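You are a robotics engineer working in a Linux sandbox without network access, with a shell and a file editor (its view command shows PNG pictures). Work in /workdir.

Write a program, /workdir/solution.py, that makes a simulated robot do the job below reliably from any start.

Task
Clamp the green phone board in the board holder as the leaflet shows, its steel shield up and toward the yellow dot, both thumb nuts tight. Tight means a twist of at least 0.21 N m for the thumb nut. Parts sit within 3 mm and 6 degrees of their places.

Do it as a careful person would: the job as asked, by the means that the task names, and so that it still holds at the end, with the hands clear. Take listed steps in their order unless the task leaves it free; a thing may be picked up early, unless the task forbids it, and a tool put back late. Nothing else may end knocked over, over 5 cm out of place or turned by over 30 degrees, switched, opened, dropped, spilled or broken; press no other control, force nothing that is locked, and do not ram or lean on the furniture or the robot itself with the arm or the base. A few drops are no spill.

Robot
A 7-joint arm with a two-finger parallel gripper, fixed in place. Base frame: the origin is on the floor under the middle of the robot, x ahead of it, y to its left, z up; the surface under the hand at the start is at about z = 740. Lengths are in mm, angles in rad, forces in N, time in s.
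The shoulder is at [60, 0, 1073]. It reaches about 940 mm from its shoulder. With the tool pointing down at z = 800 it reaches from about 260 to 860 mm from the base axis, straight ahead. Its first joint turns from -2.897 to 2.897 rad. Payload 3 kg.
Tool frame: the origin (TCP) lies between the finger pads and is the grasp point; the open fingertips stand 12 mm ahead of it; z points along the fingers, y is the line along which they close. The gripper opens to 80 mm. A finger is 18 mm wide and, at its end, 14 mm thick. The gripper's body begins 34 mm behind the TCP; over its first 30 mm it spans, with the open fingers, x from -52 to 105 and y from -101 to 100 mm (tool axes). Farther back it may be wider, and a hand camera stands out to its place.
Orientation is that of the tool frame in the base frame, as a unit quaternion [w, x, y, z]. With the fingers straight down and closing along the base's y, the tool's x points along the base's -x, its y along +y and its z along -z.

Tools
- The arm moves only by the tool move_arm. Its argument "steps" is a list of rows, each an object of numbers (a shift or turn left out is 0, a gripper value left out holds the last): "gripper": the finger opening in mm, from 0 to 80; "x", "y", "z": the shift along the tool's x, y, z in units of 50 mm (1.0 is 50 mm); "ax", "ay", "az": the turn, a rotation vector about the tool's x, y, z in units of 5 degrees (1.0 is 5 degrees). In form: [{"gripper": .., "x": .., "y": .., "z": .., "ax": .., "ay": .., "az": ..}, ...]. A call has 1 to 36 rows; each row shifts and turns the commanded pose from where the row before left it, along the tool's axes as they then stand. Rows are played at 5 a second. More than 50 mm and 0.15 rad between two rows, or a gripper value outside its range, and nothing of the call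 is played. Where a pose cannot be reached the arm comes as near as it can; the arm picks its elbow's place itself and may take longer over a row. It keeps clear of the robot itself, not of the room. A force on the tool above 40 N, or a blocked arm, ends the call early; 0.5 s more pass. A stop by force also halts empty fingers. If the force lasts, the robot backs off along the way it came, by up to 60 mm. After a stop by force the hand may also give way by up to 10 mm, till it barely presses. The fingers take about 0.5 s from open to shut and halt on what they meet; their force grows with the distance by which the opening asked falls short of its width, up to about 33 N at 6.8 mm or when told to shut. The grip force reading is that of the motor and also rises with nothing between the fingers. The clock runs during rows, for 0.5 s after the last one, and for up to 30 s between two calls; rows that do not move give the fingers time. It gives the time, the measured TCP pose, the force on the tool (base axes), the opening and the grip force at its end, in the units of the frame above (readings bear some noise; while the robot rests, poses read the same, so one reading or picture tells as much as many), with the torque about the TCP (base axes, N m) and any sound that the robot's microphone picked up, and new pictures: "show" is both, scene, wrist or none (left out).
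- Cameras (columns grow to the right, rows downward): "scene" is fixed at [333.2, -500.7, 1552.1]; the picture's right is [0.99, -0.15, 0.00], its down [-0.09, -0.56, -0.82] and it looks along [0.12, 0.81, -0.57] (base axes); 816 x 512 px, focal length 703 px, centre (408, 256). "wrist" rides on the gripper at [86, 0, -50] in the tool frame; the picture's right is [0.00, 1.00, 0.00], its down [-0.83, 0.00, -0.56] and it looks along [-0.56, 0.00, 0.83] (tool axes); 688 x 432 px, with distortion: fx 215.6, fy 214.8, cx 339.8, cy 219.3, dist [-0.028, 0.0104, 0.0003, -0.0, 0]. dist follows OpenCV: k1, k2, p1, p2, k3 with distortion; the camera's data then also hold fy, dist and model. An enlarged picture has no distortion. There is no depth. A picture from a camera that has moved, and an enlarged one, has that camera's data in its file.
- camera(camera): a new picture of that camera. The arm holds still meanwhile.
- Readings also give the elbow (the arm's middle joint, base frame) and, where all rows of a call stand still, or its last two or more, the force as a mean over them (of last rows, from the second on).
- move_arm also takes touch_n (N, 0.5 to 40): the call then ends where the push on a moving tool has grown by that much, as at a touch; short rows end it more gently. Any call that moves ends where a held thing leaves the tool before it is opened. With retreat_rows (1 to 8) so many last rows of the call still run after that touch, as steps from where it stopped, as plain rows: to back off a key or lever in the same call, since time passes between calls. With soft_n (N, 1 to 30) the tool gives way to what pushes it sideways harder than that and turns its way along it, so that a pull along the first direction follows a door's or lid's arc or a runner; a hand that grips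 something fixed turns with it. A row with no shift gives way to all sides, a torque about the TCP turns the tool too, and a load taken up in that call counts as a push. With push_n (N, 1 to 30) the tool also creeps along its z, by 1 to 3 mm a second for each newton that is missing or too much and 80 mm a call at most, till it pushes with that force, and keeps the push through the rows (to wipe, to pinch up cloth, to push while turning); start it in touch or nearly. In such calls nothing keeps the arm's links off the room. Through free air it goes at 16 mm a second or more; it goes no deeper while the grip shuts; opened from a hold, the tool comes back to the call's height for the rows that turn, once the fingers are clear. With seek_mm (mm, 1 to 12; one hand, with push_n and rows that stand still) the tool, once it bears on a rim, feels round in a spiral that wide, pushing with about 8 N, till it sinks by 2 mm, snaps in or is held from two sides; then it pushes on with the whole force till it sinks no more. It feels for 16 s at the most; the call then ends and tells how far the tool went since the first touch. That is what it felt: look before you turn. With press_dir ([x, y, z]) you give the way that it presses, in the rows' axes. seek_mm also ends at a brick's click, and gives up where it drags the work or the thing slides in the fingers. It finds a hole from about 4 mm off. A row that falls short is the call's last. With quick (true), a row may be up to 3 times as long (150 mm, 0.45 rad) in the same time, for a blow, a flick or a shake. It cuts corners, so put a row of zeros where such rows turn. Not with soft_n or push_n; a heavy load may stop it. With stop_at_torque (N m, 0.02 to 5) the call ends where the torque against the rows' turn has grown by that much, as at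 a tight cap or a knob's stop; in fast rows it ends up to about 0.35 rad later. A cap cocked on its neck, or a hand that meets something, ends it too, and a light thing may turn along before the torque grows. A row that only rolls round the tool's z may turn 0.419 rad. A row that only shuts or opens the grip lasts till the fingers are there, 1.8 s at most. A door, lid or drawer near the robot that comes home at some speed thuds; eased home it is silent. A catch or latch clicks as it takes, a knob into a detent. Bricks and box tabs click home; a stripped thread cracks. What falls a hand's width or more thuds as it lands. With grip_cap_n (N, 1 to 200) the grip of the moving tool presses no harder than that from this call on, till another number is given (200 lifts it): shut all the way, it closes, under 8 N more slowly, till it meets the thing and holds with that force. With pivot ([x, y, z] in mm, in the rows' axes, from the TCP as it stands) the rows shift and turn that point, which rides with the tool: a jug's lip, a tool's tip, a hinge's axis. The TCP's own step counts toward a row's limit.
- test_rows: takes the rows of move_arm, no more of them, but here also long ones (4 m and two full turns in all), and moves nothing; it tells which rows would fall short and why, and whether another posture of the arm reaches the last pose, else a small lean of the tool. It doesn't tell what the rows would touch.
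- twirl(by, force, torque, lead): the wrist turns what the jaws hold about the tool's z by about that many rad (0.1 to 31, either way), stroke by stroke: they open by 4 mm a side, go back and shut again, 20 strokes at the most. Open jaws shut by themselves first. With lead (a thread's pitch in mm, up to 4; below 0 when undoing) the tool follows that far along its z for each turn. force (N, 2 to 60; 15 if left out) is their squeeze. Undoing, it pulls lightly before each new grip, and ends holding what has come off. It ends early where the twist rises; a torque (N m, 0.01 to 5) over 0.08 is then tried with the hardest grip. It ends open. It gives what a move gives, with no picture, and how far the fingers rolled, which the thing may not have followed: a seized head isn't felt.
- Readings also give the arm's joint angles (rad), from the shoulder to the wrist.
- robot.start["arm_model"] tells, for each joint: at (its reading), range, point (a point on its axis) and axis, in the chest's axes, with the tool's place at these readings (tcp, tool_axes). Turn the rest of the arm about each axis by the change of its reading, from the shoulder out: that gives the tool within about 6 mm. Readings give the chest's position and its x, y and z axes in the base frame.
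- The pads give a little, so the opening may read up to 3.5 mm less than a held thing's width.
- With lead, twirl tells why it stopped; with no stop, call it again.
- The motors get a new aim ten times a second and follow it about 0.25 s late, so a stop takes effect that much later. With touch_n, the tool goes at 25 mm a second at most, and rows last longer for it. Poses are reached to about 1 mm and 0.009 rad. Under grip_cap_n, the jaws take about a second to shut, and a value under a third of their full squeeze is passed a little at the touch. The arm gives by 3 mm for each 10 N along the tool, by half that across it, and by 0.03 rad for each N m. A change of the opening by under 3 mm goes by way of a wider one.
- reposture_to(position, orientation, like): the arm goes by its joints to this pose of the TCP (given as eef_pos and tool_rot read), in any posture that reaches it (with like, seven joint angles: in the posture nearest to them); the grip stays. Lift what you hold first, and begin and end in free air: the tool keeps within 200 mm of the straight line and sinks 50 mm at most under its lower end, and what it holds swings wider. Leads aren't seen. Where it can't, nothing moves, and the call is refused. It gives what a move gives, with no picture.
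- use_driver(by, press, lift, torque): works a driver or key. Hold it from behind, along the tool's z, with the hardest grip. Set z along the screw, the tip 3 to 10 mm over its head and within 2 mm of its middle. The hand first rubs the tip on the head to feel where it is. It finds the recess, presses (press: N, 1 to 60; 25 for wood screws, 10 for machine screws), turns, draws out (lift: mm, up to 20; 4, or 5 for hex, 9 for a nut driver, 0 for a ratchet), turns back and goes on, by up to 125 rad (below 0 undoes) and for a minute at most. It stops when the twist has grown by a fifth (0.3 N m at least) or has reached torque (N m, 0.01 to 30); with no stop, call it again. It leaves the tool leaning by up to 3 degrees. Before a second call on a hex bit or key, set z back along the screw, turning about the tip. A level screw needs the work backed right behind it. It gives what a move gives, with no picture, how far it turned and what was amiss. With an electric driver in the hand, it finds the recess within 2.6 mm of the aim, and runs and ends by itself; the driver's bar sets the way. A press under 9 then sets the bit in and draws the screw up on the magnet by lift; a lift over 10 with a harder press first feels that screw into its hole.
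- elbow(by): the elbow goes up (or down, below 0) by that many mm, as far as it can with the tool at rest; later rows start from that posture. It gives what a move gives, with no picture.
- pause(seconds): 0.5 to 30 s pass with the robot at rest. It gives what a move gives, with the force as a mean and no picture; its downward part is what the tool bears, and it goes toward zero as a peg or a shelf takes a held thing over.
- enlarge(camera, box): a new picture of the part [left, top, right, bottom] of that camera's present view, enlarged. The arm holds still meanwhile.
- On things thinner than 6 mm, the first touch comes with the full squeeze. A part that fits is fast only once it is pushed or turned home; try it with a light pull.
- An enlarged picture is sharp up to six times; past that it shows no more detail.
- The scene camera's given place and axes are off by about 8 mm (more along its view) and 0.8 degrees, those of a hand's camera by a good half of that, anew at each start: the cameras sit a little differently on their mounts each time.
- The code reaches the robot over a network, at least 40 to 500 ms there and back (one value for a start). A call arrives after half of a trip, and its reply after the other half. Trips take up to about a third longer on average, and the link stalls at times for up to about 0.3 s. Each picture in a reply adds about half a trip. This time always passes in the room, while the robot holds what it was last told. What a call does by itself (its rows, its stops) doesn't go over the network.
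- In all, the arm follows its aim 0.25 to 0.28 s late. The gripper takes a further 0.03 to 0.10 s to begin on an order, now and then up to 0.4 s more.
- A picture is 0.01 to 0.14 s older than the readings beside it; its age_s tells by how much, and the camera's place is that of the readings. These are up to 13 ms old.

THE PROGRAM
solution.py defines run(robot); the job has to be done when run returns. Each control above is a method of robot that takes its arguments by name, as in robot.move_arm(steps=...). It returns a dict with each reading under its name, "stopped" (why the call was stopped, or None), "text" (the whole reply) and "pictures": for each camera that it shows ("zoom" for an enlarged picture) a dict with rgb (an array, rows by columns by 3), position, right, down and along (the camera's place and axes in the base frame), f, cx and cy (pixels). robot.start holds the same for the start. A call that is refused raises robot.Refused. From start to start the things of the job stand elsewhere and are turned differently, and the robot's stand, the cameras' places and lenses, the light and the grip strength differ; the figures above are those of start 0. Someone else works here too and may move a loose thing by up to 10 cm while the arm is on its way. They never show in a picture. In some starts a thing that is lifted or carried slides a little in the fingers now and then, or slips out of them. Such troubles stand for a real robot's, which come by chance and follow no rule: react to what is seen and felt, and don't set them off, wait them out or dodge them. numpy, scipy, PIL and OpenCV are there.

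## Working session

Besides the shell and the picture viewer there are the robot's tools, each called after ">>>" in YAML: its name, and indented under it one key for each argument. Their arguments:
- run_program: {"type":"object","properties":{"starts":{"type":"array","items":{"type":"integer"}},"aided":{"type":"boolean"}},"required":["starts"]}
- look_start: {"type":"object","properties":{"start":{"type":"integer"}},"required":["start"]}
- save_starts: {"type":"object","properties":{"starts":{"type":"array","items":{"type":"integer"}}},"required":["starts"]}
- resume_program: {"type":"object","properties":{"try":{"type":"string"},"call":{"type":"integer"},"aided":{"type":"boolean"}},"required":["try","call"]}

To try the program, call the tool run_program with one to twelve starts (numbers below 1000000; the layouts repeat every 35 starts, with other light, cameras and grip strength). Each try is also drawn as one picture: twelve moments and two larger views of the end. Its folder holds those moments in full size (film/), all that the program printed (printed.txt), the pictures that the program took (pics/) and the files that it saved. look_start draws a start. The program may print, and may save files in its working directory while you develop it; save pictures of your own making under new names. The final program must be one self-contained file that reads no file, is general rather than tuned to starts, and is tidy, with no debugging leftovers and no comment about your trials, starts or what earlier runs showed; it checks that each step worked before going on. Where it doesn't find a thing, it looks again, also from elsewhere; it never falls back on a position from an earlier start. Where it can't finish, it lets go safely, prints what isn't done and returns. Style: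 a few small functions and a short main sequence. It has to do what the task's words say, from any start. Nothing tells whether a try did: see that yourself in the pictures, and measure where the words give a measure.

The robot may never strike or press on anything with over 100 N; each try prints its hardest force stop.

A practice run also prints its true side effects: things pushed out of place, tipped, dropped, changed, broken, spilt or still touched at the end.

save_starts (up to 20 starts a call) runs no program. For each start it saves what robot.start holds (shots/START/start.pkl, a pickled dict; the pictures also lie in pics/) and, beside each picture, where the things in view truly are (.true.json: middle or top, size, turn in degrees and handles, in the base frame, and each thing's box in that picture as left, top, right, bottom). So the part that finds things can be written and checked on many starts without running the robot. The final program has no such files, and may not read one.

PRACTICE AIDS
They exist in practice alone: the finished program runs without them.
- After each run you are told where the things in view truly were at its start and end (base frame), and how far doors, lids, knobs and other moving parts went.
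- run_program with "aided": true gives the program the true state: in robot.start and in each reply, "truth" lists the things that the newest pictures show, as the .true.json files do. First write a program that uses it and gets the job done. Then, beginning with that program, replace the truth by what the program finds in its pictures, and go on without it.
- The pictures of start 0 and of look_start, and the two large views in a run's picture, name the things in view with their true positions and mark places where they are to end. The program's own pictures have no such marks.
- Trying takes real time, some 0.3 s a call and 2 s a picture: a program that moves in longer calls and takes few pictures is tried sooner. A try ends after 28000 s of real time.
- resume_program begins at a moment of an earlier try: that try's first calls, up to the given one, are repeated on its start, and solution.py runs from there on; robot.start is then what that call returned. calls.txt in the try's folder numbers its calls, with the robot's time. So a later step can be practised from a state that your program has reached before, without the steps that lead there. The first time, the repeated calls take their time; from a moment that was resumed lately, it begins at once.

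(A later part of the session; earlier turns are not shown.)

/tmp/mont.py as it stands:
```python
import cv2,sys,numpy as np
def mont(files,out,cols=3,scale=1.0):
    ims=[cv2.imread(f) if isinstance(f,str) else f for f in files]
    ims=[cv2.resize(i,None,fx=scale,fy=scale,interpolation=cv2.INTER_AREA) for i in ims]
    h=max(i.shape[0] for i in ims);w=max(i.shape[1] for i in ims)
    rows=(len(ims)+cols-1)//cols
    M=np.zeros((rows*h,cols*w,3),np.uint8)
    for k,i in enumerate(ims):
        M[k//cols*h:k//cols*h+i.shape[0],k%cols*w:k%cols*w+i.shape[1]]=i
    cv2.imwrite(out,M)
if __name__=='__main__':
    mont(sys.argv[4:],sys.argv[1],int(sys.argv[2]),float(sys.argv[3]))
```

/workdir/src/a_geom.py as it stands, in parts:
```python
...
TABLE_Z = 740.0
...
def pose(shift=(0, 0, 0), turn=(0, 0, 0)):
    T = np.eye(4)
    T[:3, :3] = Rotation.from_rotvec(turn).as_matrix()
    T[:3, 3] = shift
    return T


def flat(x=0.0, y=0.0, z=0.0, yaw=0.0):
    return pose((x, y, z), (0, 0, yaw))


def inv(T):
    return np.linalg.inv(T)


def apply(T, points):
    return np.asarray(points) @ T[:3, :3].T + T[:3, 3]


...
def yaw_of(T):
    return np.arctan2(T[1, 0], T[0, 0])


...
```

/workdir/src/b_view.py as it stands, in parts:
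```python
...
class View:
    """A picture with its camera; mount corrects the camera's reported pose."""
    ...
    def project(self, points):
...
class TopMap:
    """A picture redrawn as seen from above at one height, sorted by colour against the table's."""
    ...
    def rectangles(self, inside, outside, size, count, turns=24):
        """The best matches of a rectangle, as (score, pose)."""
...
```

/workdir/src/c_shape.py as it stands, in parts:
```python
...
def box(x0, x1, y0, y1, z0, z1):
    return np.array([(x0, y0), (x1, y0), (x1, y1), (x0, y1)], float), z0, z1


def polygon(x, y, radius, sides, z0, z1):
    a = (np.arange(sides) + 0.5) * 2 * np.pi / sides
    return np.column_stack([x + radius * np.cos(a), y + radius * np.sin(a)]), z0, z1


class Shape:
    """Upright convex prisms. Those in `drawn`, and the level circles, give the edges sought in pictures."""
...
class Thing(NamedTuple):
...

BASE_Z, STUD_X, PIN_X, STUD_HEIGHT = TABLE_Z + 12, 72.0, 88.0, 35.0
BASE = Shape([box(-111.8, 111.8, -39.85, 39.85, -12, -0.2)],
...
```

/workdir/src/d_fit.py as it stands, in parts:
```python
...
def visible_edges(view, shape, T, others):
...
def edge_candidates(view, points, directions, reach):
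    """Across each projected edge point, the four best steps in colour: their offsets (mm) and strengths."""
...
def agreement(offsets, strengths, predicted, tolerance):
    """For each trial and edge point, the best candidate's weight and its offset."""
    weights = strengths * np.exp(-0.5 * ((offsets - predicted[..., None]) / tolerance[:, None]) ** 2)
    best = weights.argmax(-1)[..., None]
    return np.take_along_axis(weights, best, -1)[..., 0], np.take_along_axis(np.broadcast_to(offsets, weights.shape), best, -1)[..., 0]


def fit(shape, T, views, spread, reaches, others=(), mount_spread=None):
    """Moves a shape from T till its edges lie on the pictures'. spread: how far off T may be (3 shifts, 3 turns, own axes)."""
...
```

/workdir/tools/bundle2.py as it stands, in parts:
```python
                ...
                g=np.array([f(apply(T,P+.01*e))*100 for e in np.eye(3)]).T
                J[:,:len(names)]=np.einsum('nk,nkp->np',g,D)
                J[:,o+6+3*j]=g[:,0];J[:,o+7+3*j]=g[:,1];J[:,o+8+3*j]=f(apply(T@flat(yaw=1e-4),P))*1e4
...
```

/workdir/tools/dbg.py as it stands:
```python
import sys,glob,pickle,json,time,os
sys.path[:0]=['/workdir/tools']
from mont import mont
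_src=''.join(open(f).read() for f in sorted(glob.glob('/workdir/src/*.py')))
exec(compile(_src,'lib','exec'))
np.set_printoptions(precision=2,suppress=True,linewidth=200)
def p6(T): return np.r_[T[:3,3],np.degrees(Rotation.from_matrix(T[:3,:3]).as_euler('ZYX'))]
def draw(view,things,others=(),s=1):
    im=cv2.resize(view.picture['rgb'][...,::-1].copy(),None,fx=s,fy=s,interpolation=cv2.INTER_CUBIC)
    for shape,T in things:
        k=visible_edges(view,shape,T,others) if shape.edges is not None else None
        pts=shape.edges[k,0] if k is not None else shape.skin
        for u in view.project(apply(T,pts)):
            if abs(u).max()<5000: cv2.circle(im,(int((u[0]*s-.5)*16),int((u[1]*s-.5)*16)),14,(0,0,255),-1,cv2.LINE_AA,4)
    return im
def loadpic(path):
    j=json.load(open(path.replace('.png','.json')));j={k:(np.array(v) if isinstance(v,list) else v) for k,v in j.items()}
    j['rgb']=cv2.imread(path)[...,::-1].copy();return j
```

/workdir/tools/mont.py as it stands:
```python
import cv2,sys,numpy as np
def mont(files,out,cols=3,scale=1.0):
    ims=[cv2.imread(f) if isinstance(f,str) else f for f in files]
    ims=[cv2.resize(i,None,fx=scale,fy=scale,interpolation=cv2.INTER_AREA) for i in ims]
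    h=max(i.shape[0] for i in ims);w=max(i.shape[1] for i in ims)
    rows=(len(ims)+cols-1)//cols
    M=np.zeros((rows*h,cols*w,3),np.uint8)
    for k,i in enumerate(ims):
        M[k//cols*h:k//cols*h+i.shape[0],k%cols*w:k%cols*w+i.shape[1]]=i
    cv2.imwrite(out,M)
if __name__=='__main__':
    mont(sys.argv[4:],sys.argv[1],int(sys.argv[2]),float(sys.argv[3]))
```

```bash
cd /workdir; python - <<'E'
s=open('src/c_shape.py').read()
i=s.index('BASE_Z, STUD_X')
open('src/c_shape.py','w').write(s[:i])
E
cat > src/c_things.py <<'E'
# ---------------------------------------------------------------- the holder and its parts

class Part(Shape):
    """A loose part. grips: (heading, width, places along the pads); bites: how far below top the fingertips reach;
    lookalikes: turns that look the same from afar; entry: its height over the base where it starts into its seat."""

    def __init__(self, name, colour, lookalikes, grips, top, bites, entry, **shape):
        super().__init__(**shape)
        self.name, self.colour, self.lookalikes = name, colour, np.radians(lookalikes)
        self.grips, self.top, self.bites, self.entry = grips, top, bites, entry


def both_ways(heading, width, places):
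    return [(heading + turn, width, places) for turn in (0, np.pi)]


BASE_Z, STUD_X, STUD_TOP = TABLE_Z + 12, 72.0, 35.0
BASE = Shape([box(-111.8, 111.8, -39.85, 39.85, -12, -0.2)],
             [polygon(side * x, 0, r, 6, 0, h) for side in (-1, 1) for x, r, h in ((STUD_X, 3.3, STUD_TOP), (88, 2.8, 24))],
             [(x, y, 0.3, 2.7) for x in (-104.3, 104.3) for y in (-32, 32)], spacing=3, rounding=4, bevelled=True)
STAND = Shape([box(-44, 44, -33, 33, 0, 3)], [box(x - 4, x + 4, -30, 30, 3, 12) for x in (-34, 34)], spacing=2.5, rounding=2)
LEAFLET = Shape(plain=[box(-330, 330, 0, 150, 0, 310)])

BLOCK = Part("jaw block", "blue", (0, 90, 180, 270),
             both_ways(0, 57.8, (0, 6, -6, 12, -12, 17, -17)) + both_ways(np.pi / 2, 50, (0, 7, -7, 14, -14, 20, -20)),
             top=12.1, bites=(9.5, 6.5), entry=STUD_TOP,
             drawn=[box(-14.5, 25, -28.9, 28.9, 0, 13.6), box(-25, -14.5, -28.9, 28.9, 0, 12.1)],
             plain=[box(x0, x1, *sorted((side * y, side * 28.9)), 12, 18) for side in (-1, 1) for x0, x1, y in ((-25, -14.5, 25.5), (-14.5, -10, 15))],
             circles=[(2, 0, 13.6, 3.35), (18, 0, 13.6, 2.85)])
BOARD = Part("phone board", "green", (0, 180), both_ways(0, 50, (0, 7, -7, 14, -14, 22, -22, 30, -30, 40, -40)),
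             top=1.6, bites=(7, 4, 1.5), entry=18,
             drawn=[box(-55, 55, -25, 25, 0, 1.6), box(-41, -9, -20, 20, 1.6, 4.1), box(-0.5, 14.5, -2, 13, 1.6, 2.8),
                    box(24, 38, 6, 19, 1.6, 6), box(22, 40, -20, -4, 1.6, 3.6)], spacing=2.5)
BAR = Part("clamp bar", "black", (0, 180), both_ways(0, 23.8, (0, 4, -4, 8, -8, 13, -13, 18, -18)) + both_ways(np.pi / 2, 47.8, (0, 5, -5, 9, -9)),
           top=8, bites=(6.5, 4), entry=STUD_TOP,
           drawn=[box(-23.9, 23.9, -11.9, 11.9, 0, 8)], circles=[(2, 0, 8, 3.35), (18, 0, 8, 2.85)], rounding=3)
NUT = Part("thumb nut", "brass", (0, 10, 20), [(k * np.pi / 6, 27, (0,)) for k in range(12)], top=14, bites=(9,), entry=STUD_TOP,
           drawn=[polygon(0, 0, 14, 12, 5, 13.9)], plain=[polygon(0, 0, 6, 6, 0, 5)], circles=[(0, 0, 14, 3.35)], rounding=0.9)


E
cat > /tmp/t3.py <<'E'
exec(open('/workdir/tools/dbg.py').read())
st=pickle.load(open('/workdir/tools/bundle2.pkl','rb'))
kinds={'jaw block':BLOCK,'clamp bar':BAR,'green phone board':BOARD,'thumb nut':NUT}
TILTS=[(0,0,0),(0.3,0,0),(-0.3,0,0),(0,0.15,0),(0,-0.15,0)]
ims=[];out={}
for s in st:
    m,it=st[s];B=it[0][1]
    D=pickle.load(open(f'/workdir/runs/006_start{s}/log.pkl','rb'))
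    top=TopMap(View(D['log'][0]['pic'],m),apply(B,(0,-40,0)),420,750,2)
    zs=[l for l in D['log'] if l['tag'].startswith('zoom')]
    parts=[t for t in D['truth'] if t['name'] in kinds]
    print(s)
    for l,t in zip(zs,parts):
        p=kinds[t['name']];v=View(l['pic'],m);mask=top.masks[p.colour]
        sc,g=min(top.rectangles(mask,1-mask,p.size[:2]*(.9 if p is NUT else 1),4,1 if p is NUT else 24),key=lambda c:np.linalg.norm(c[1][:2,3]-t['centre'][:2]))
        t0=time.time()
        f1=sorted([fit(p,flat(*g[:2,3],740,yaw_of(g)+a),[v],(4,4,.01,1e-4,1e-4,.1),(8,4,2,1.2),[Thing(BASE,B)]) for a in p.lookalikes],key=lambda f:-f.outline-f.circles)
        f2=sorted([fit(p,flat(*g[:2,3],747,yaw_of(g)+a)@pose(turn=tt),[v],(5,5,5,.12,.12,.1),(8,4,2,1.2),[Thing(BASE,B)]) for a in p.lookalikes for tt in TILTS],key=lambda f:-f.outline-f.circles)
        print('  ',p.name,t['centre'],t['yaw'],t['tilt'],'| flat',p6(f1[0].T)[:4],[(round(float(f.outline),2),round(float(f.circles),2)) for f in f1[:2]],'| free',p6(f2[0].T),[(round(float(f.outline),2),round(float(f.circles),2)) for f in f2[:2]],round(time.time()-t0,1))
        if p is BOARD:
            ims.append(draw(v,[(p,f2[0].T)]))
            near=[View(l['pic'],m) for l in D['log'] if l['tag']=='near green phone board']
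            for u in near:
                f=fit(p,f2[0].T,[u],(3,3,4,.08,.06,.04),(6,3,1.5,1));print('        near',p6(f.T),round(f.outline,2))
            if near:
                f=fit(p,f2[0].T,near,(3,3,4,.08,.06,.04),(6,3,1.5,1));print('        all ',p6(f.T),round(f.outline,2));out[s]=f.T
pickle.dump(out,open('/workdir/tools/boards.pkl','wb'))
mont(ims,'/workdir/view/a.png',3,0.9)
E
python /tmp/t3.py
```

```text
1
   jaw block [379.0, 591.0, 749.0] -69.0 0 | flat [379.06 591.33 740.   -69.49] [(0.94, 0.97), (0.53, 0.06)] | free [379.03 591.56 739.54 -69.59   0.09   0.29] [(0.95, 0.98), (0.95, 0.98)] 1.3
   clamp bar [436.0, 657.0, 744.0] 14.0 0 | flat [436.79 657.11 740.    14.33] [(0.89, 0.95), (0.91, 0.09)] | free [436.88 655.95 741.89  14.02  -0.49  -0.18] [(0.91, 0.94), (0.91, 0.94)] 0.4
   jaw block [697.0, 348.0, 749.0] -118.0 0 | flat [ 697.5   348.08  740.   -117.65] [(0.83, 0.99), (0.58, 0.18)] | free [ 697.73  348.    739.74 -117.63    0.06    0.23] [(0.84, 0.98), (0.84, 0.98)] 1.3
   clamp bar [544.0, 339.0, 744.0] 140.0 0 | flat [544.26 339.04 740.   139.62] [(0.96, 0.98), (0.96, 0.06)] | free [543.95 339.36 741.13 139.61  -0.5    0.01] [(0.96, 0.98), (0.96, 0.98)] 0.4
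   phone board [362.0, 473.0, 750.0] -49.0 7 | flat [361.22 474.09 740.   -48.97] [(0.58, 0.0), (0.41, 0.0)] | free [362.65 473.05 746.   -48.81  -6.84   0.64] [(0.78, 0.0), (0.78, 0.0)] 0.9
        near [363.81 472.51 746.   -48.79  -7.09   1.14] 0.71
        near [362.83 473.21 746.28 -48.83  -6.94   0.81] 0.8
        near [362.66 472.66 747.07 -48.81  -7.03   0.56] 0.73
        all  [362.72 472.74 747.12 -48.83  -7.06   0.49] 0.72
   thumb nut [622.0, 442.0, 747.0] 43.0 0 | flat [622.98 441.8  740.    -1.21] [(0.76, 0.98), (0.75, 0.98)] | free [622.58 441.85 741.09  -1.05  -0.39   0.33] [(0.76, 0.97), (0.76, 0.97)] 0.4
   thumb nut [434.0, 511.0, 747.0] -19.0 0 | flat [434.46 511.47 740.    -3.83] [(0.75, 0.98), (0.75, 0.97)] | free [434.14 515.78 737.59  -3.41   1.63  15.67] [(0.89, 0.97), (0.89, 0.97)] 0.4
5
   jaw block [499.0, 696.0, 749.0] 132.0 0 | flat [499.62 696.47 740.   131.83] [(0.78, 0.99), (0.67, 0.13)] | free [500.06 697.24 738.87 131.71  -0.16  -0.96] [(0.79, 0.99), (0.79, 0.98)] 1.2
   clamp bar [302.0, 574.0, 744.0] 65.0 0 | flat [302.62 573.5  740.    64.79] [(0.91, 0.98), (0.91, 0.08)] | free [305.98 571.82 755.04  63.98  -2.76  15.6 ] [(0.88, 0.15), (0.9, 0.12)] 0.3
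   jaw block [604.0, 399.0, 749.0] -114.0 0 | flat [ 604.58  398.46  740.   -114.3 ] [(0.82, 0.99), (0.63, 0.16)] | free [ 604.42  398.61  740.35 -114.16    0.36   -0.04] [(0.82, 0.99), (0.82, 0.99)] 1.4
   clamp bar [500.0, 318.0, 744.0] 15.0 0 | flat [500.71 317.74 740.    15.52] [(0.78, 0.98), (0.77, 0.05)] | free [500.45 318.37 740.59  15.32  -0.12   2.06] [(0.85, 0.98), (0.82, 0.97)] 0.4
   phone board [449.0, 417.0, 750.0] -55.0 7 | flat [451.15 414.69 740.   -55.11] [(0.54, 0.0), (0.37, 0.0)] | free [449.77 416.1  744.61 -54.6    8.2   -0.9 ] [(0.75, 0.0), (0.75, 0.0)] 0.8
        near [450.56 416.98 745.73 -54.28   7.51  -0.6 ] 0.77
        near [449.2  417.79 746.54 -54.85   7.26  -1.19] 0.78
        near [448.45 416.72 746.18 -54.56   7.42  -2.01] 0.78
        all  [448.97 417.38 747.52 -54.64   7.53  -1.28] 0.72
   thumb nut [383.0, 668.0, 747.0] -58.0 0 | flat [383.9  667.94 740.    15.68] [(0.79, 0.97), (0.77, 0.97)] | free [383.84 667.31 741.48  15.9    0.29   0.47] [(0.8, 0.96), (0.8, 0.96)] 0.6
   thumb nut [268.0, 669.0, 747.0] -159.0 0 | flat [269.01 669.13 740.     8.46] [(0.78, 0.96), (0.77, 0.96)] | free [268.69 670.13 738.93   7.99  -0.39   1.9 ] [(0.81, 0.95), (0.8, 0.95)] 0.6
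7
   jaw block [416.0, 692.0, 749.0] 99.0 0 | flat [416.02 691.31 740.    98.92] [(0.85, 0.99), (0.62, 0.18)] | free [416.01 691.44 739.71  98.93   0.24   0.08] [(0.86, 0.99), (0.86, 0.99)] 1.6
   clamp bar [309.0, 567.0, 744.0] -175.0 0 | flat [ 309.21  566.3   740.   -174.92] [(0.88, 0.98), (0.87, 0.07)] | free [ 309.57  566.12  740.95 -175.28    1.24   -0.68] [(0.88, 0.97), (0.88, 0.97)] 0.4
   jaw block [518.0, 321.0, 749.0] 139.0 0 | flat [517.71 320.26 740.   138.65] [(0.87, 0.96), (0.48, 0.09)] | free [517.43 320.79 741.14 138.73  -0.23  -0.16] [(0.88, 0.93), (0.88, 0.93)] 1.5
   clamp bar [682.0, 448.0, 744.0] 162.0 0 | flat [682.16 446.89 740.   161.56] [(0.81, 0.97), (0.51, 0.51)] | free [681.36 446.89 741.13 161.56   0.06   0.4 ] [(0.81, 0.97), (0.81, 0.97)] 0.5
   phone board [450.0, 444.0, 752.0] -33.0 15 | flat [450.51 442.28 740.   -33.18] [(0.55, 0.0), (0.43, 0.0)] | free [449.91 441.96 745.69 -33.49   3.53 -12.82] [(0.76, 0.0), (0.75, 0.0)] 0.8
        near [450.55 442.41 747.92 -33.31   3.07 -13.93] 0.7
        near [449.21 443.4  748.05 -33.44   2.94 -14.17] 0.71
        near [448.46 442.23 748.39 -33.56   3.02 -15.02] 0.77
        all  [448.86 442.72 749.47 -33.37   3.09 -14.77] 0.7
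   thumb nut [267.0, 525.0, 747.0] -114.0 0 | flat [267.02 524.64 740.    18.45] [(0.72, 0.83), (0.7, 0.82)] | free [266.62 524.92 738.32  20.31  -0.81  -0.16] [(0.74, 0.83), (0.72, 0.84)] 0.4
   thumb nut [567.0, 561.0, 747.0] -125.0 0 | flat [567.76 559.91 740.     9.85] [(0.74, 0.98), (0.71, 0.98)] | free [566.84 559.39 742.16   9.86   0.08   0.22] [(0.76, 0.97), (0.76, 0.97)] 0.4
10
   jaw block [672.0, 439.0, 749.0] 36.0 0 | flat [671.61 440.   740.    35.62] [(0.78, 0.98), (0.63, 0.18)] | free [671.9  440.36 738.79  35.6   -0.38  -0.42] [(0.81, 0.96), (0.81, 0.96)] 1.4
   clamp bar [794.0, 425.0, 744.0] -15.0 0 | flat [794.51 425.67 740.   -14.99] [(0.91, 0.99), (0.91, 0.12)] | free [794.35 425.51 740.42 -15.16  -0.41  -0.1 ] [(0.91, 0.99), (0.91, 0.99)] 0.5
   jaw block [848.0, 106.0, 749.0] -115.0 0 | flat [ 848.26  106.2   740.   -114.96] [(0.76, 0.99), (0.62, 0.23)] | free [ 848.63  105.87  739.48 -114.93   -0.12    0.45] [(0.77, 0.98), (0.77, 0.98)] 1.3
   clamp bar [731.0, 153.0, 744.0] 22.0 0 | flat [731.08 152.68 740.    22.23] [(0.88, 0.99), (0.91, 0.08)] | free [730.41 153.48 742.09  22.69  -0.86   0.12] [(0.92, 0.96), (0.92, 0.96)] 0.4
   phone board [598.0, 302.0, 755.0] -78.0 0 | flat [596.73 301.99 740.   -78.99] [(0.53, 0.0), (0.38, 0.0)] | free [597.1  301.85 747.51 -78.37  -1.16  -2.74] [(0.83, 0.0), (0.83, 0.0)] 0.6
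        near [598.82 301.7  750.5  -78.47   0.17   0.15] 0.74
        near [597.52 302.38 751.58 -78.56  -0.05   0.34] 0.82
        near [596.54 302.01 750.31 -78.22  -0.38  -0.76] 0.74
        all  [597.52 302.36 751.84 -78.53   0.13   0.15] 0.74
   thumb nut [829.0, 280.0, 747.0] 175.0 0 | flat [829.45 279.77 740.    13.71] [(0.73, 0.98), (0.72, 0.98)] | free [829.27 279.89 740.68  13.73  -0.98   0.17] [(0.76, 0.97), (0.75, 0.97)] 0.6
   thumb nut [637.0, 122.0, 747.0] 45.0 0 | flat [637.02 121.87 740.     0.63] [(0.78, 0.98), (0.78, 0.98)] | free [636.98 122.37 740.97   1.06  -0.01   0.14] [(0.79, 0.98), (0.79, 0.98)] 0.5
13
   jaw block [470.0, 744.0, 749.0] -62.0 0 | flat [470.75 744.83 740.   -62.44] [(0.84, 0.98), (0.49, 0.07)] | free [470.83 744.28 740.75 -62.45  -0.1   -0.06] [(0.85, 0.98), (0.85, 0.98)] 1.3
   clamp bar [399.0, 546.0, 744.0] -23.0 0 | flat [399.16 546.03 740.   -22.36] [(0.8, 0.94), (0.61, 0.45)] | free [400.17 545.44 743.05 -22.55  -1.57   0.3 ] [(0.84, 0.93), (0.83, 0.93)] 0.4
   jaw block [671.0, 323.0, 749.0] -60.0 0 | flat [670.6  322.34 740.   -60.16] [(0.76, 0.97), (0.52, 0.17)] | free [670.42 322.5  740.3  -60.19   0.21  -0.14] [(0.76, 0.97), (0.76, 0.97)] 0.9
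   clamp bar [431.0, 362.0, 744.0] 125.0 0 | flat [430.99 362.56 740.   124.74] [(0.67, 0.98), (0.51, 0.52)] | free [431.39 363.24 741.38 124.39  -1.2   -1.92] [(0.74, 0.97), (0.74, 0.97)] 0.3
   phone board [516.0, 430.0, 751.0] -44.0 9 | flat [516.78 428.25 740.   -44.48] [(0.52, 0.0), (0.38, 0.0)] | free [515.81 429.24 746.3  -44.59   9.89  -1.  ] [(0.71, 0.0), (0.71, 0.0)] 0.5
        near [515.42 430.03 748.51 -44.47   9.06  -0.17] 0.69
        near [515.72 430.44 747.53 -44.76   8.55   0.95] 0.73
        near [514.68 429.53 747.12 -44.38   9.    -0.96] 0.7
        all  [515.35 430.04 748.63 -44.49   9.14  -0.  ] 0.69
   thumb nut [312.0, 563.0, 747.0] 126.0 0 | flat [312.05 563.5  740.    -7.46] [(0.7, 0.85), (0.7, 0.85)] | free [312.5  563.33 740.79  21.58  -0.22  -0.01] [(0.71, 0.85), (0.71, 0.85)] 0.4
   thumb nut [678.0, 464.0, 747.0] -53.0 0 | flat [678.19 463.57 740.    21.97] [(0.76, 0.95), (0.75, 0.95)] | free [677.87 463.67 740.93  -5.95  -0.49   0.37] [(0.76, 0.94), (0.76, 0.93)] 0.4
16
   jaw block [431.0, 679.0, 749.0] 178.0 0 | flat [431.35 679.63 740.   177.58] [(0.72, 0.98), (0.61, 0.15)] | free [431.06 680.16 738.87 177.58  -0.23   0.2 ] [(0.74, 0.97), (0.74, 0.97)] 0.9
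   clamp bar [639.0, 628.0, 744.0] 157.0 0 | flat [639.47 627.57 740.   157.2 ] [(0.84, 0.98), (0.84, 0.12)] | free [639.2  627.39 740.68 157.42  -0.5   -0.65] [(0.85, 0.98), (0.85, 0.98)] 0.3
   jaw block [687.0, 436.0, 749.0] -5.0 0 | flat [687.27 435.96 740.    -5.51] [(0.86, 0.99), (0.59, 0.17)] | free [687.8  435.85 739.06  -5.38  -0.26   0.35] [(0.87, 0.98), (0.87, 0.98)] 0.9
   clamp bar [756.0, 353.0, 744.0] 14.0 0 | flat [756.05 352.86 740.    13.92] [(0.91, 0.98), (0.91, 0.06)] | free [755.97 352.99 740.12  14.09  -0.3    0.65] [(0.93, 0.98), (0.92, 0.98)] 0.3
   phone board [437.0, 426.0, 755.0] -20.0 15 | flat [434.95 422.57 740.   -21.18] [(0.54, 0.0), (0.38, 0.0)] | free [437.16 425.35 747.18 -20.09  -6.56  12.95] [(0.77, 0.0), (0.76, 0.0)] 0.5
        near [438.96 426.45 751.27 -19.9   -6.19  14.38] 0.81
        near [438.35 427.04 751.3  -20.04  -6.39  14.82] 0.78
        near [437.32 426.31 750.89 -20.15  -6.02  12.73] 0.78
        all  [437.94 426.55 752.12 -20.03  -6.32  13.74] 0.75
   thumb nut [514.0, 525.0, 747.0] 14.0 0 | flat [514.36 525.01 740.    27.77] [(0.85, 0.96), (0.84, 0.96)] | free [513.47 524.64 739.83  -1.37   3.72  -1.64] [(0.94, 0.95), (0.94, 0.94)] 0.3
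   thumb nut [657.0, 366.0, 747.0] 147.0 0 | flat [657.65 365.62 740.    13.89] [(0.77, 0.94), (0.77, 0.94)] | free [657.32 365.96 740.86  14.    -0.26   0.15] [(0.77, 0.94), (0.77, 0.94)] 0.4
18
   jaw block [458.0, 491.0, 749.0] 53.0 0 | flat [458.34 491.57 740.    52.73] [(0.65, 0.96), (0.67, 0.15)] | free [458.37 491.19 740.65  52.29   0.83  -1.58] [(0.67, 0.98), (0.68, 0.97)] 0.8
   clamp bar [555.0, 575.0, 744.0] 133.0 0 | flat [555.21 575.33 740.   132.81] [(0.66, 0.98), (0.66, 0.1)] | free [554.38 573.94 743.44 133.2   -0.78  -0.11] [(0.75, 0.96), (0.73, 0.96)] 0.2
   jaw block [709.0, 386.0, 749.0] 158.0 0 | flat [709.47 386.42 740.   158.57] [(0.87, 0.98), (0.54, 0.11)] | free [709.4  386.52 740.25 158.71   0.27  -0.54] [(0.92, 0.99), (0.92, 0.99)] 0.9
   clamp bar [554.0, 398.0, 744.0] -15.0 0 | flat [554.3  398.54 740.   -14.95] [(0.85, 0.93), (0.86, 0.1)] | free [554.13 398.71 740.82 -14.92  -0.25   0.74] [(0.85, 0.94), (0.87, 0.59)] 0.2
   phone board [418.0, 363.0, 752.0] -48.0 22 | flat [394.57 383.61 740.   -47.94] [(0.29, 0.0), (0.26, 0.0)] | free [394.1  383.43 731.2  -47.63  -1.57   6.74] [(0.37, 0.0), (0.36, 0.0)] 0.5
        near [398.32 387.62 731.24 -48.34  -2.36   8.01] 0.24
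        near [397.35 386.9  731.98 -48.83  -1.74   6.5 ] 0.25
        near [388.38 384.62 727.5  -47.87   0.01   2.81] 0.38
        all  [398.66 381.92 736.95 -46.94  -0.85   6.57] 0.25
   thumb nut [389.0, 608.0, 747.0] -180.0 0 | flat [389.16 609.05 740.    14.79] [(0.75, 0.96), (0.74, 0.96)] | free [389.27 608.98 740.54  14.58  -0.28   0.82] [(0.76, 0.95), (0.75, 0.96)] 0.4
   thumb nut [289.0, 509.0, 747.0] 4.0 0 | flat [289.82 509.75 740.    15.59] [(0.64, 0.73), (0.63, 0.73)] | free [290.4  509.65 740.61  15.75  -1.43  -0.26] [(0.67, 0.71), (0.68, 0.69)] 0.4
19
   jaw block [324.0, 587.0, 749.0] 13.0 0 | flat [323.71 587.74 740.    13.33] [(0.73, 0.98), (0.5, 0.09)] | free [323.46 588.11 739.19  13.3   -0.35   0.53] [(0.75, 0.95), (0.75, 0.95)] 0.9
   clamp bar [296.0, 486.0, 744.0] -133.0 0 | flat [ 296.09  486.72  740.   -133.44] [(0.87, 0.98), (0.77, 0.12)] | free [ 296.41  486.78  740.69 -133.83    1.11   -0.63] [(0.89, 0.98), (0.89, 0.98)] 0.3
   jaw block [661.0, 470.0, 749.0] -160.0 0 | flat [ 661.35  470.18  740.   -160.38] [(0.91, 0.99), (0.52, 0.1)] | free [ 661.6   470.19  739.71 -160.4     0.41    0.09] [(0.91, 0.99), (0.92, 0.99)] 0.9
   clamp bar [717.0, 361.0, 744.0] -86.0 0 | flat [717.29 361.41 740.   -85.79] [(0.9, 0.98), (0.71, 0.13)] | free [716.86 361.65 740.7  -85.35   0.72   0.42] [(0.91, 0.98), (0.91, 0.98)] 0.3
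   phone board [379.0, 441.0, 754.0] -76.0 10 | flat [376.64 440.9  740.   -77.87] [(0.62, 0.0), (0.48, 0.0)] | free [377.95 440.88 745.55 -75.99  -8.85   4.03] [(0.83, 0.0), (0.83, 0.0)] 0.7
        near [380.21 440.85 749.54 -76.23  -9.32   6.45] 0.8
        near [378.95 441.54 750.62 -76.05  -9.16   5.23] 0.85
        near [378.24 440.42 749.26 -75.9   -9.17   4.44] 0.75
        all  [379.14 441.1  750.88 -76.05  -8.83   5.32] 0.76
   thumb nut [419.0, 713.0, 747.0] -24.0 0 | flat [419.37 713.61 740.    18.68] [(0.77, 0.97), (0.77, 0.97)] | free [419.57 712.64 741.57  18.4   -0.29   0.44] [(0.79, 0.95), (0.79, 0.95)] 0.4
   thumb nut [563.0, 231.0, 747.0] 119.0 0 | flat [563.21 231.79 740.    16.26] [(0.64, 0.72), (0.65, 0.7)] | free [563.43 230.8  738.4   11.96   1.36  -0.38] [(0.68, 0.7), (0.61, 0.73)] 0.5
```

View /workdir/view/a.png

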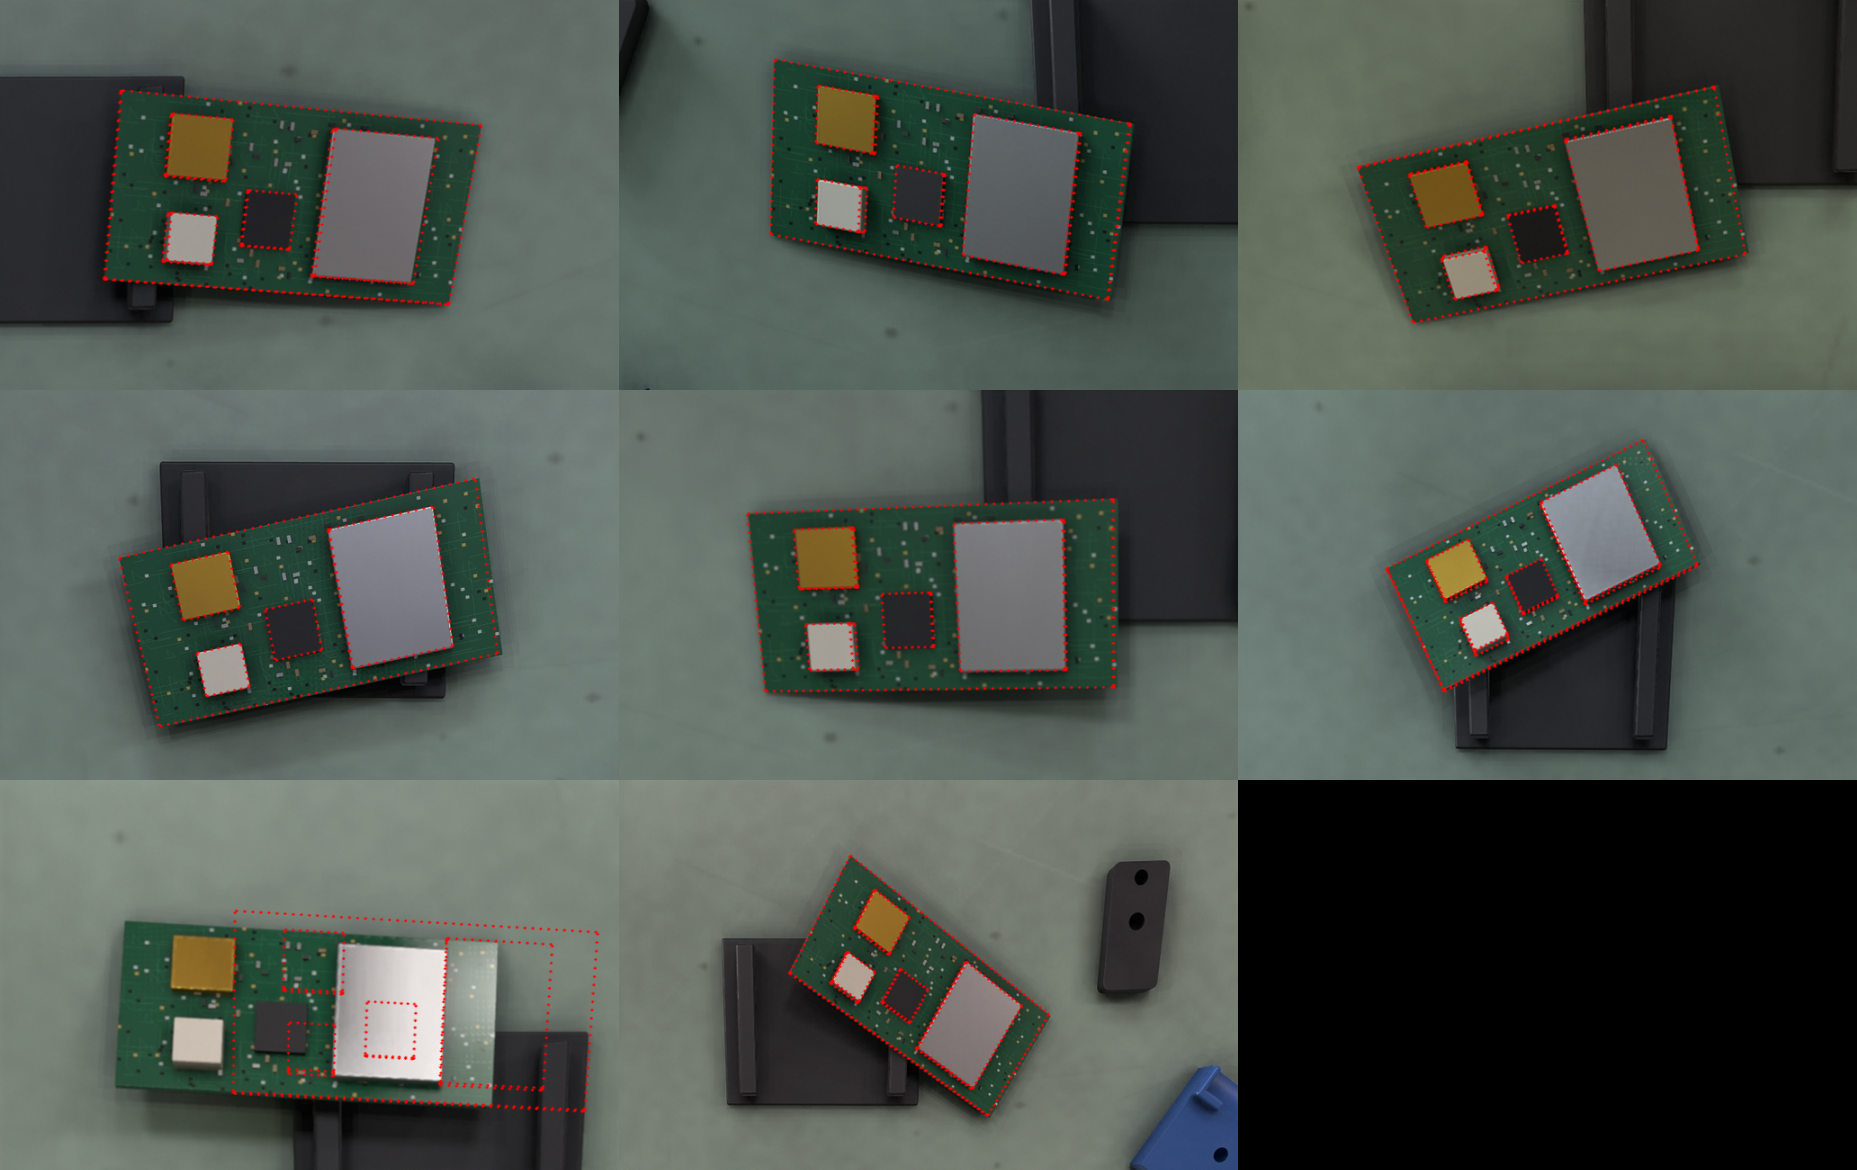

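```bash
cd /workdir; cat > /tmp/t4.py <<'E'
exec(open('/workdir/tools/dbg.py').read())
st=pickle.load(open('/workdir/tools/bundle2.pkl','rb'));bo=pickle.load(open('/workdir/tools/boards.pkl','rb'));bo.pop(18)
boxes=np.array([(-55,55,-25,25,0,1.6),(-41,-9,-20,20,1.6,4.1),(-0.5,14.5,-2,13,1.6,2.8),(24,38,6,19,1.6,6),(22,40,-20,-4,1.6,3.6)],float)
S=Shape([box(*b) for b in boxes],spacing=2.5)
cnt=[len(Shape([box(*b)],spacing=2.5).edges) for b in boxes];idx=np.repeat(range(5),cnt)
P0=S.edges[:,0];D=np.zeros((len(P0),3,30))
for i,(p,k) in enumerate(zip(P0,idx)):
    for j in range(6):
        if abs(p[j//2]-boxes[k,j])<1e-6 and (j!=4 or k==0) and not (k==0 and j==5): D[i,j//2,6*k+j]=1
G=np.zeros(30);views={}
for s in bo:
    L=pickle.load(open(f'/workdir/runs/006_start{s}/log.pkl','rb'))['log']
    views[s]=[View(l['pic'],st[s][0]) for l in L if l['tag'] in('near green phone board','zoom green phone board')]
for it in range(7):
    N=30+6*len(bo);H=np.eye(N)*1e-6;b=np.zeros(N);H[:30,:30]+=np.eye(30)/.7**2;b[:30]-=G/.7**2;r=[]
    for a in ((0,1),(2,3)):
        e=np.zeros(N);e[list(a)]=1;H+=1e4*np.outer(e,e);b-=1e4*e*(G[list(a)].sum())
    for n,s in enumerate(bo):
        T=bo[s]
        for v in views[s]:
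            keep=visible_edges(v,S,T,());P=(P0+D@G)[keep]
            px,ac,off,stn,sc=edge_candidates(v,apply(T,P),S.edges[keep,1]@T[:3,:3].T,2)
            tol=np.maximum(1/sc,[.8,.6,.4,.3,.25,.25,.25][it]);w,t=agreement(off,stn,np.zeros(len(P)),tol)
            f=lambda q:((v.project(q)-px)*ac).sum(1)
            J=np.zeros((len(P),N));g=np.array([f(apply(T,P+.01*e))*100 for e in np.eye(3)]).T
            J[:,:30]=np.einsum('nk,nkp->np',g,D[keep])
            for k,e in enumerate(np.eye(6)*1e-4):J[:,30+6*n+k]=f(apply(T@pose(e[:3],e[3:]),P))*1e4
            W=w/tol**2/4;H+=(J.T*W)@J;b+=J.T@(W*t);r.append(np.sqrt((w*t*t).sum()/w.sum()))
    x=np.linalg.solve(H,b);G+=x[:30]
    for n,s in enumerate(bo):bo[s]=bo[s]@pose(x[30+6*n:33+6*n],x[33+6*n:36+6*n])
    print(np.mean(r))
print(boxes+G.reshape(5,6));print(np.sqrt(np.diag(np.linalg.inv(H)))[:30].reshape(5,6))
for s in bo:print(s,p6(bo[s]),apply(bo[s],[(x,y,0) for x in(-55,55) for y in(-25,25)])[:,2])
pickle.dump(bo,open('/workdir/tools/boards2.pkl','wb'))
E
python /tmp/t4.py
```

```text
0.3236034560447756
0.2311949446417914
0.1862417691751228
0.16685159233988772
0.16045270135437834
0.15765882424910402
0.15604160542183898
[[-55.06  55.06 -25.02  25.02   1.34   1.6 ]
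 [-39.84  -8.25 -19.75  19.92   1.6    4.39]
 [  0.04  15.04  -1.89  13.06   1.6    3.06]
 [ 24.19  37.99   6.19  18.92   1.6    5.48]
 [ 22.15  39.93 -19.87  -4.09   1.6    3.68]]
[[0.02 0.02 0.01 0.01 0.07 0.7 ]
 [0.04 0.03 0.03 0.04 0.7  0.05]
 [0.05 0.04 0.04 0.04 0.7  0.07]
 [0.04 0.04 0.04 0.04 0.7  0.07]
 [0.04 0.04 0.04 0.04 0.7  0.06]]
1 [362.72 472.82 747.04 -48.81  -7.14   0.84] [739.84 740.57 753.51 754.24]
5 [448.87 417.33 747.44 -54.51   7.35  -0.96] [754.89 754.06 740.81 739.98]
7 [448.79 442.52 749.28 -33.34   2.8  -13.74] [757.89 746.03 752.52 740.66]
10 [597.46 302.43 751.82 -78.46   0.03   0.39] [751.68 752.02 751.62 751.96]
13 [515.24 430.07 748.5  -44.48   8.98   0.26] [756.97 757.2  739.81 740.03]
16 [437.71 426.52 752.1  -20.02  -6.55  14.14] [739.76 751.89 752.31 764.45]
19 [379.03 441.3  750.76 -76.    -8.99   5.71] [739.71 744.62 756.9  761.82]
```

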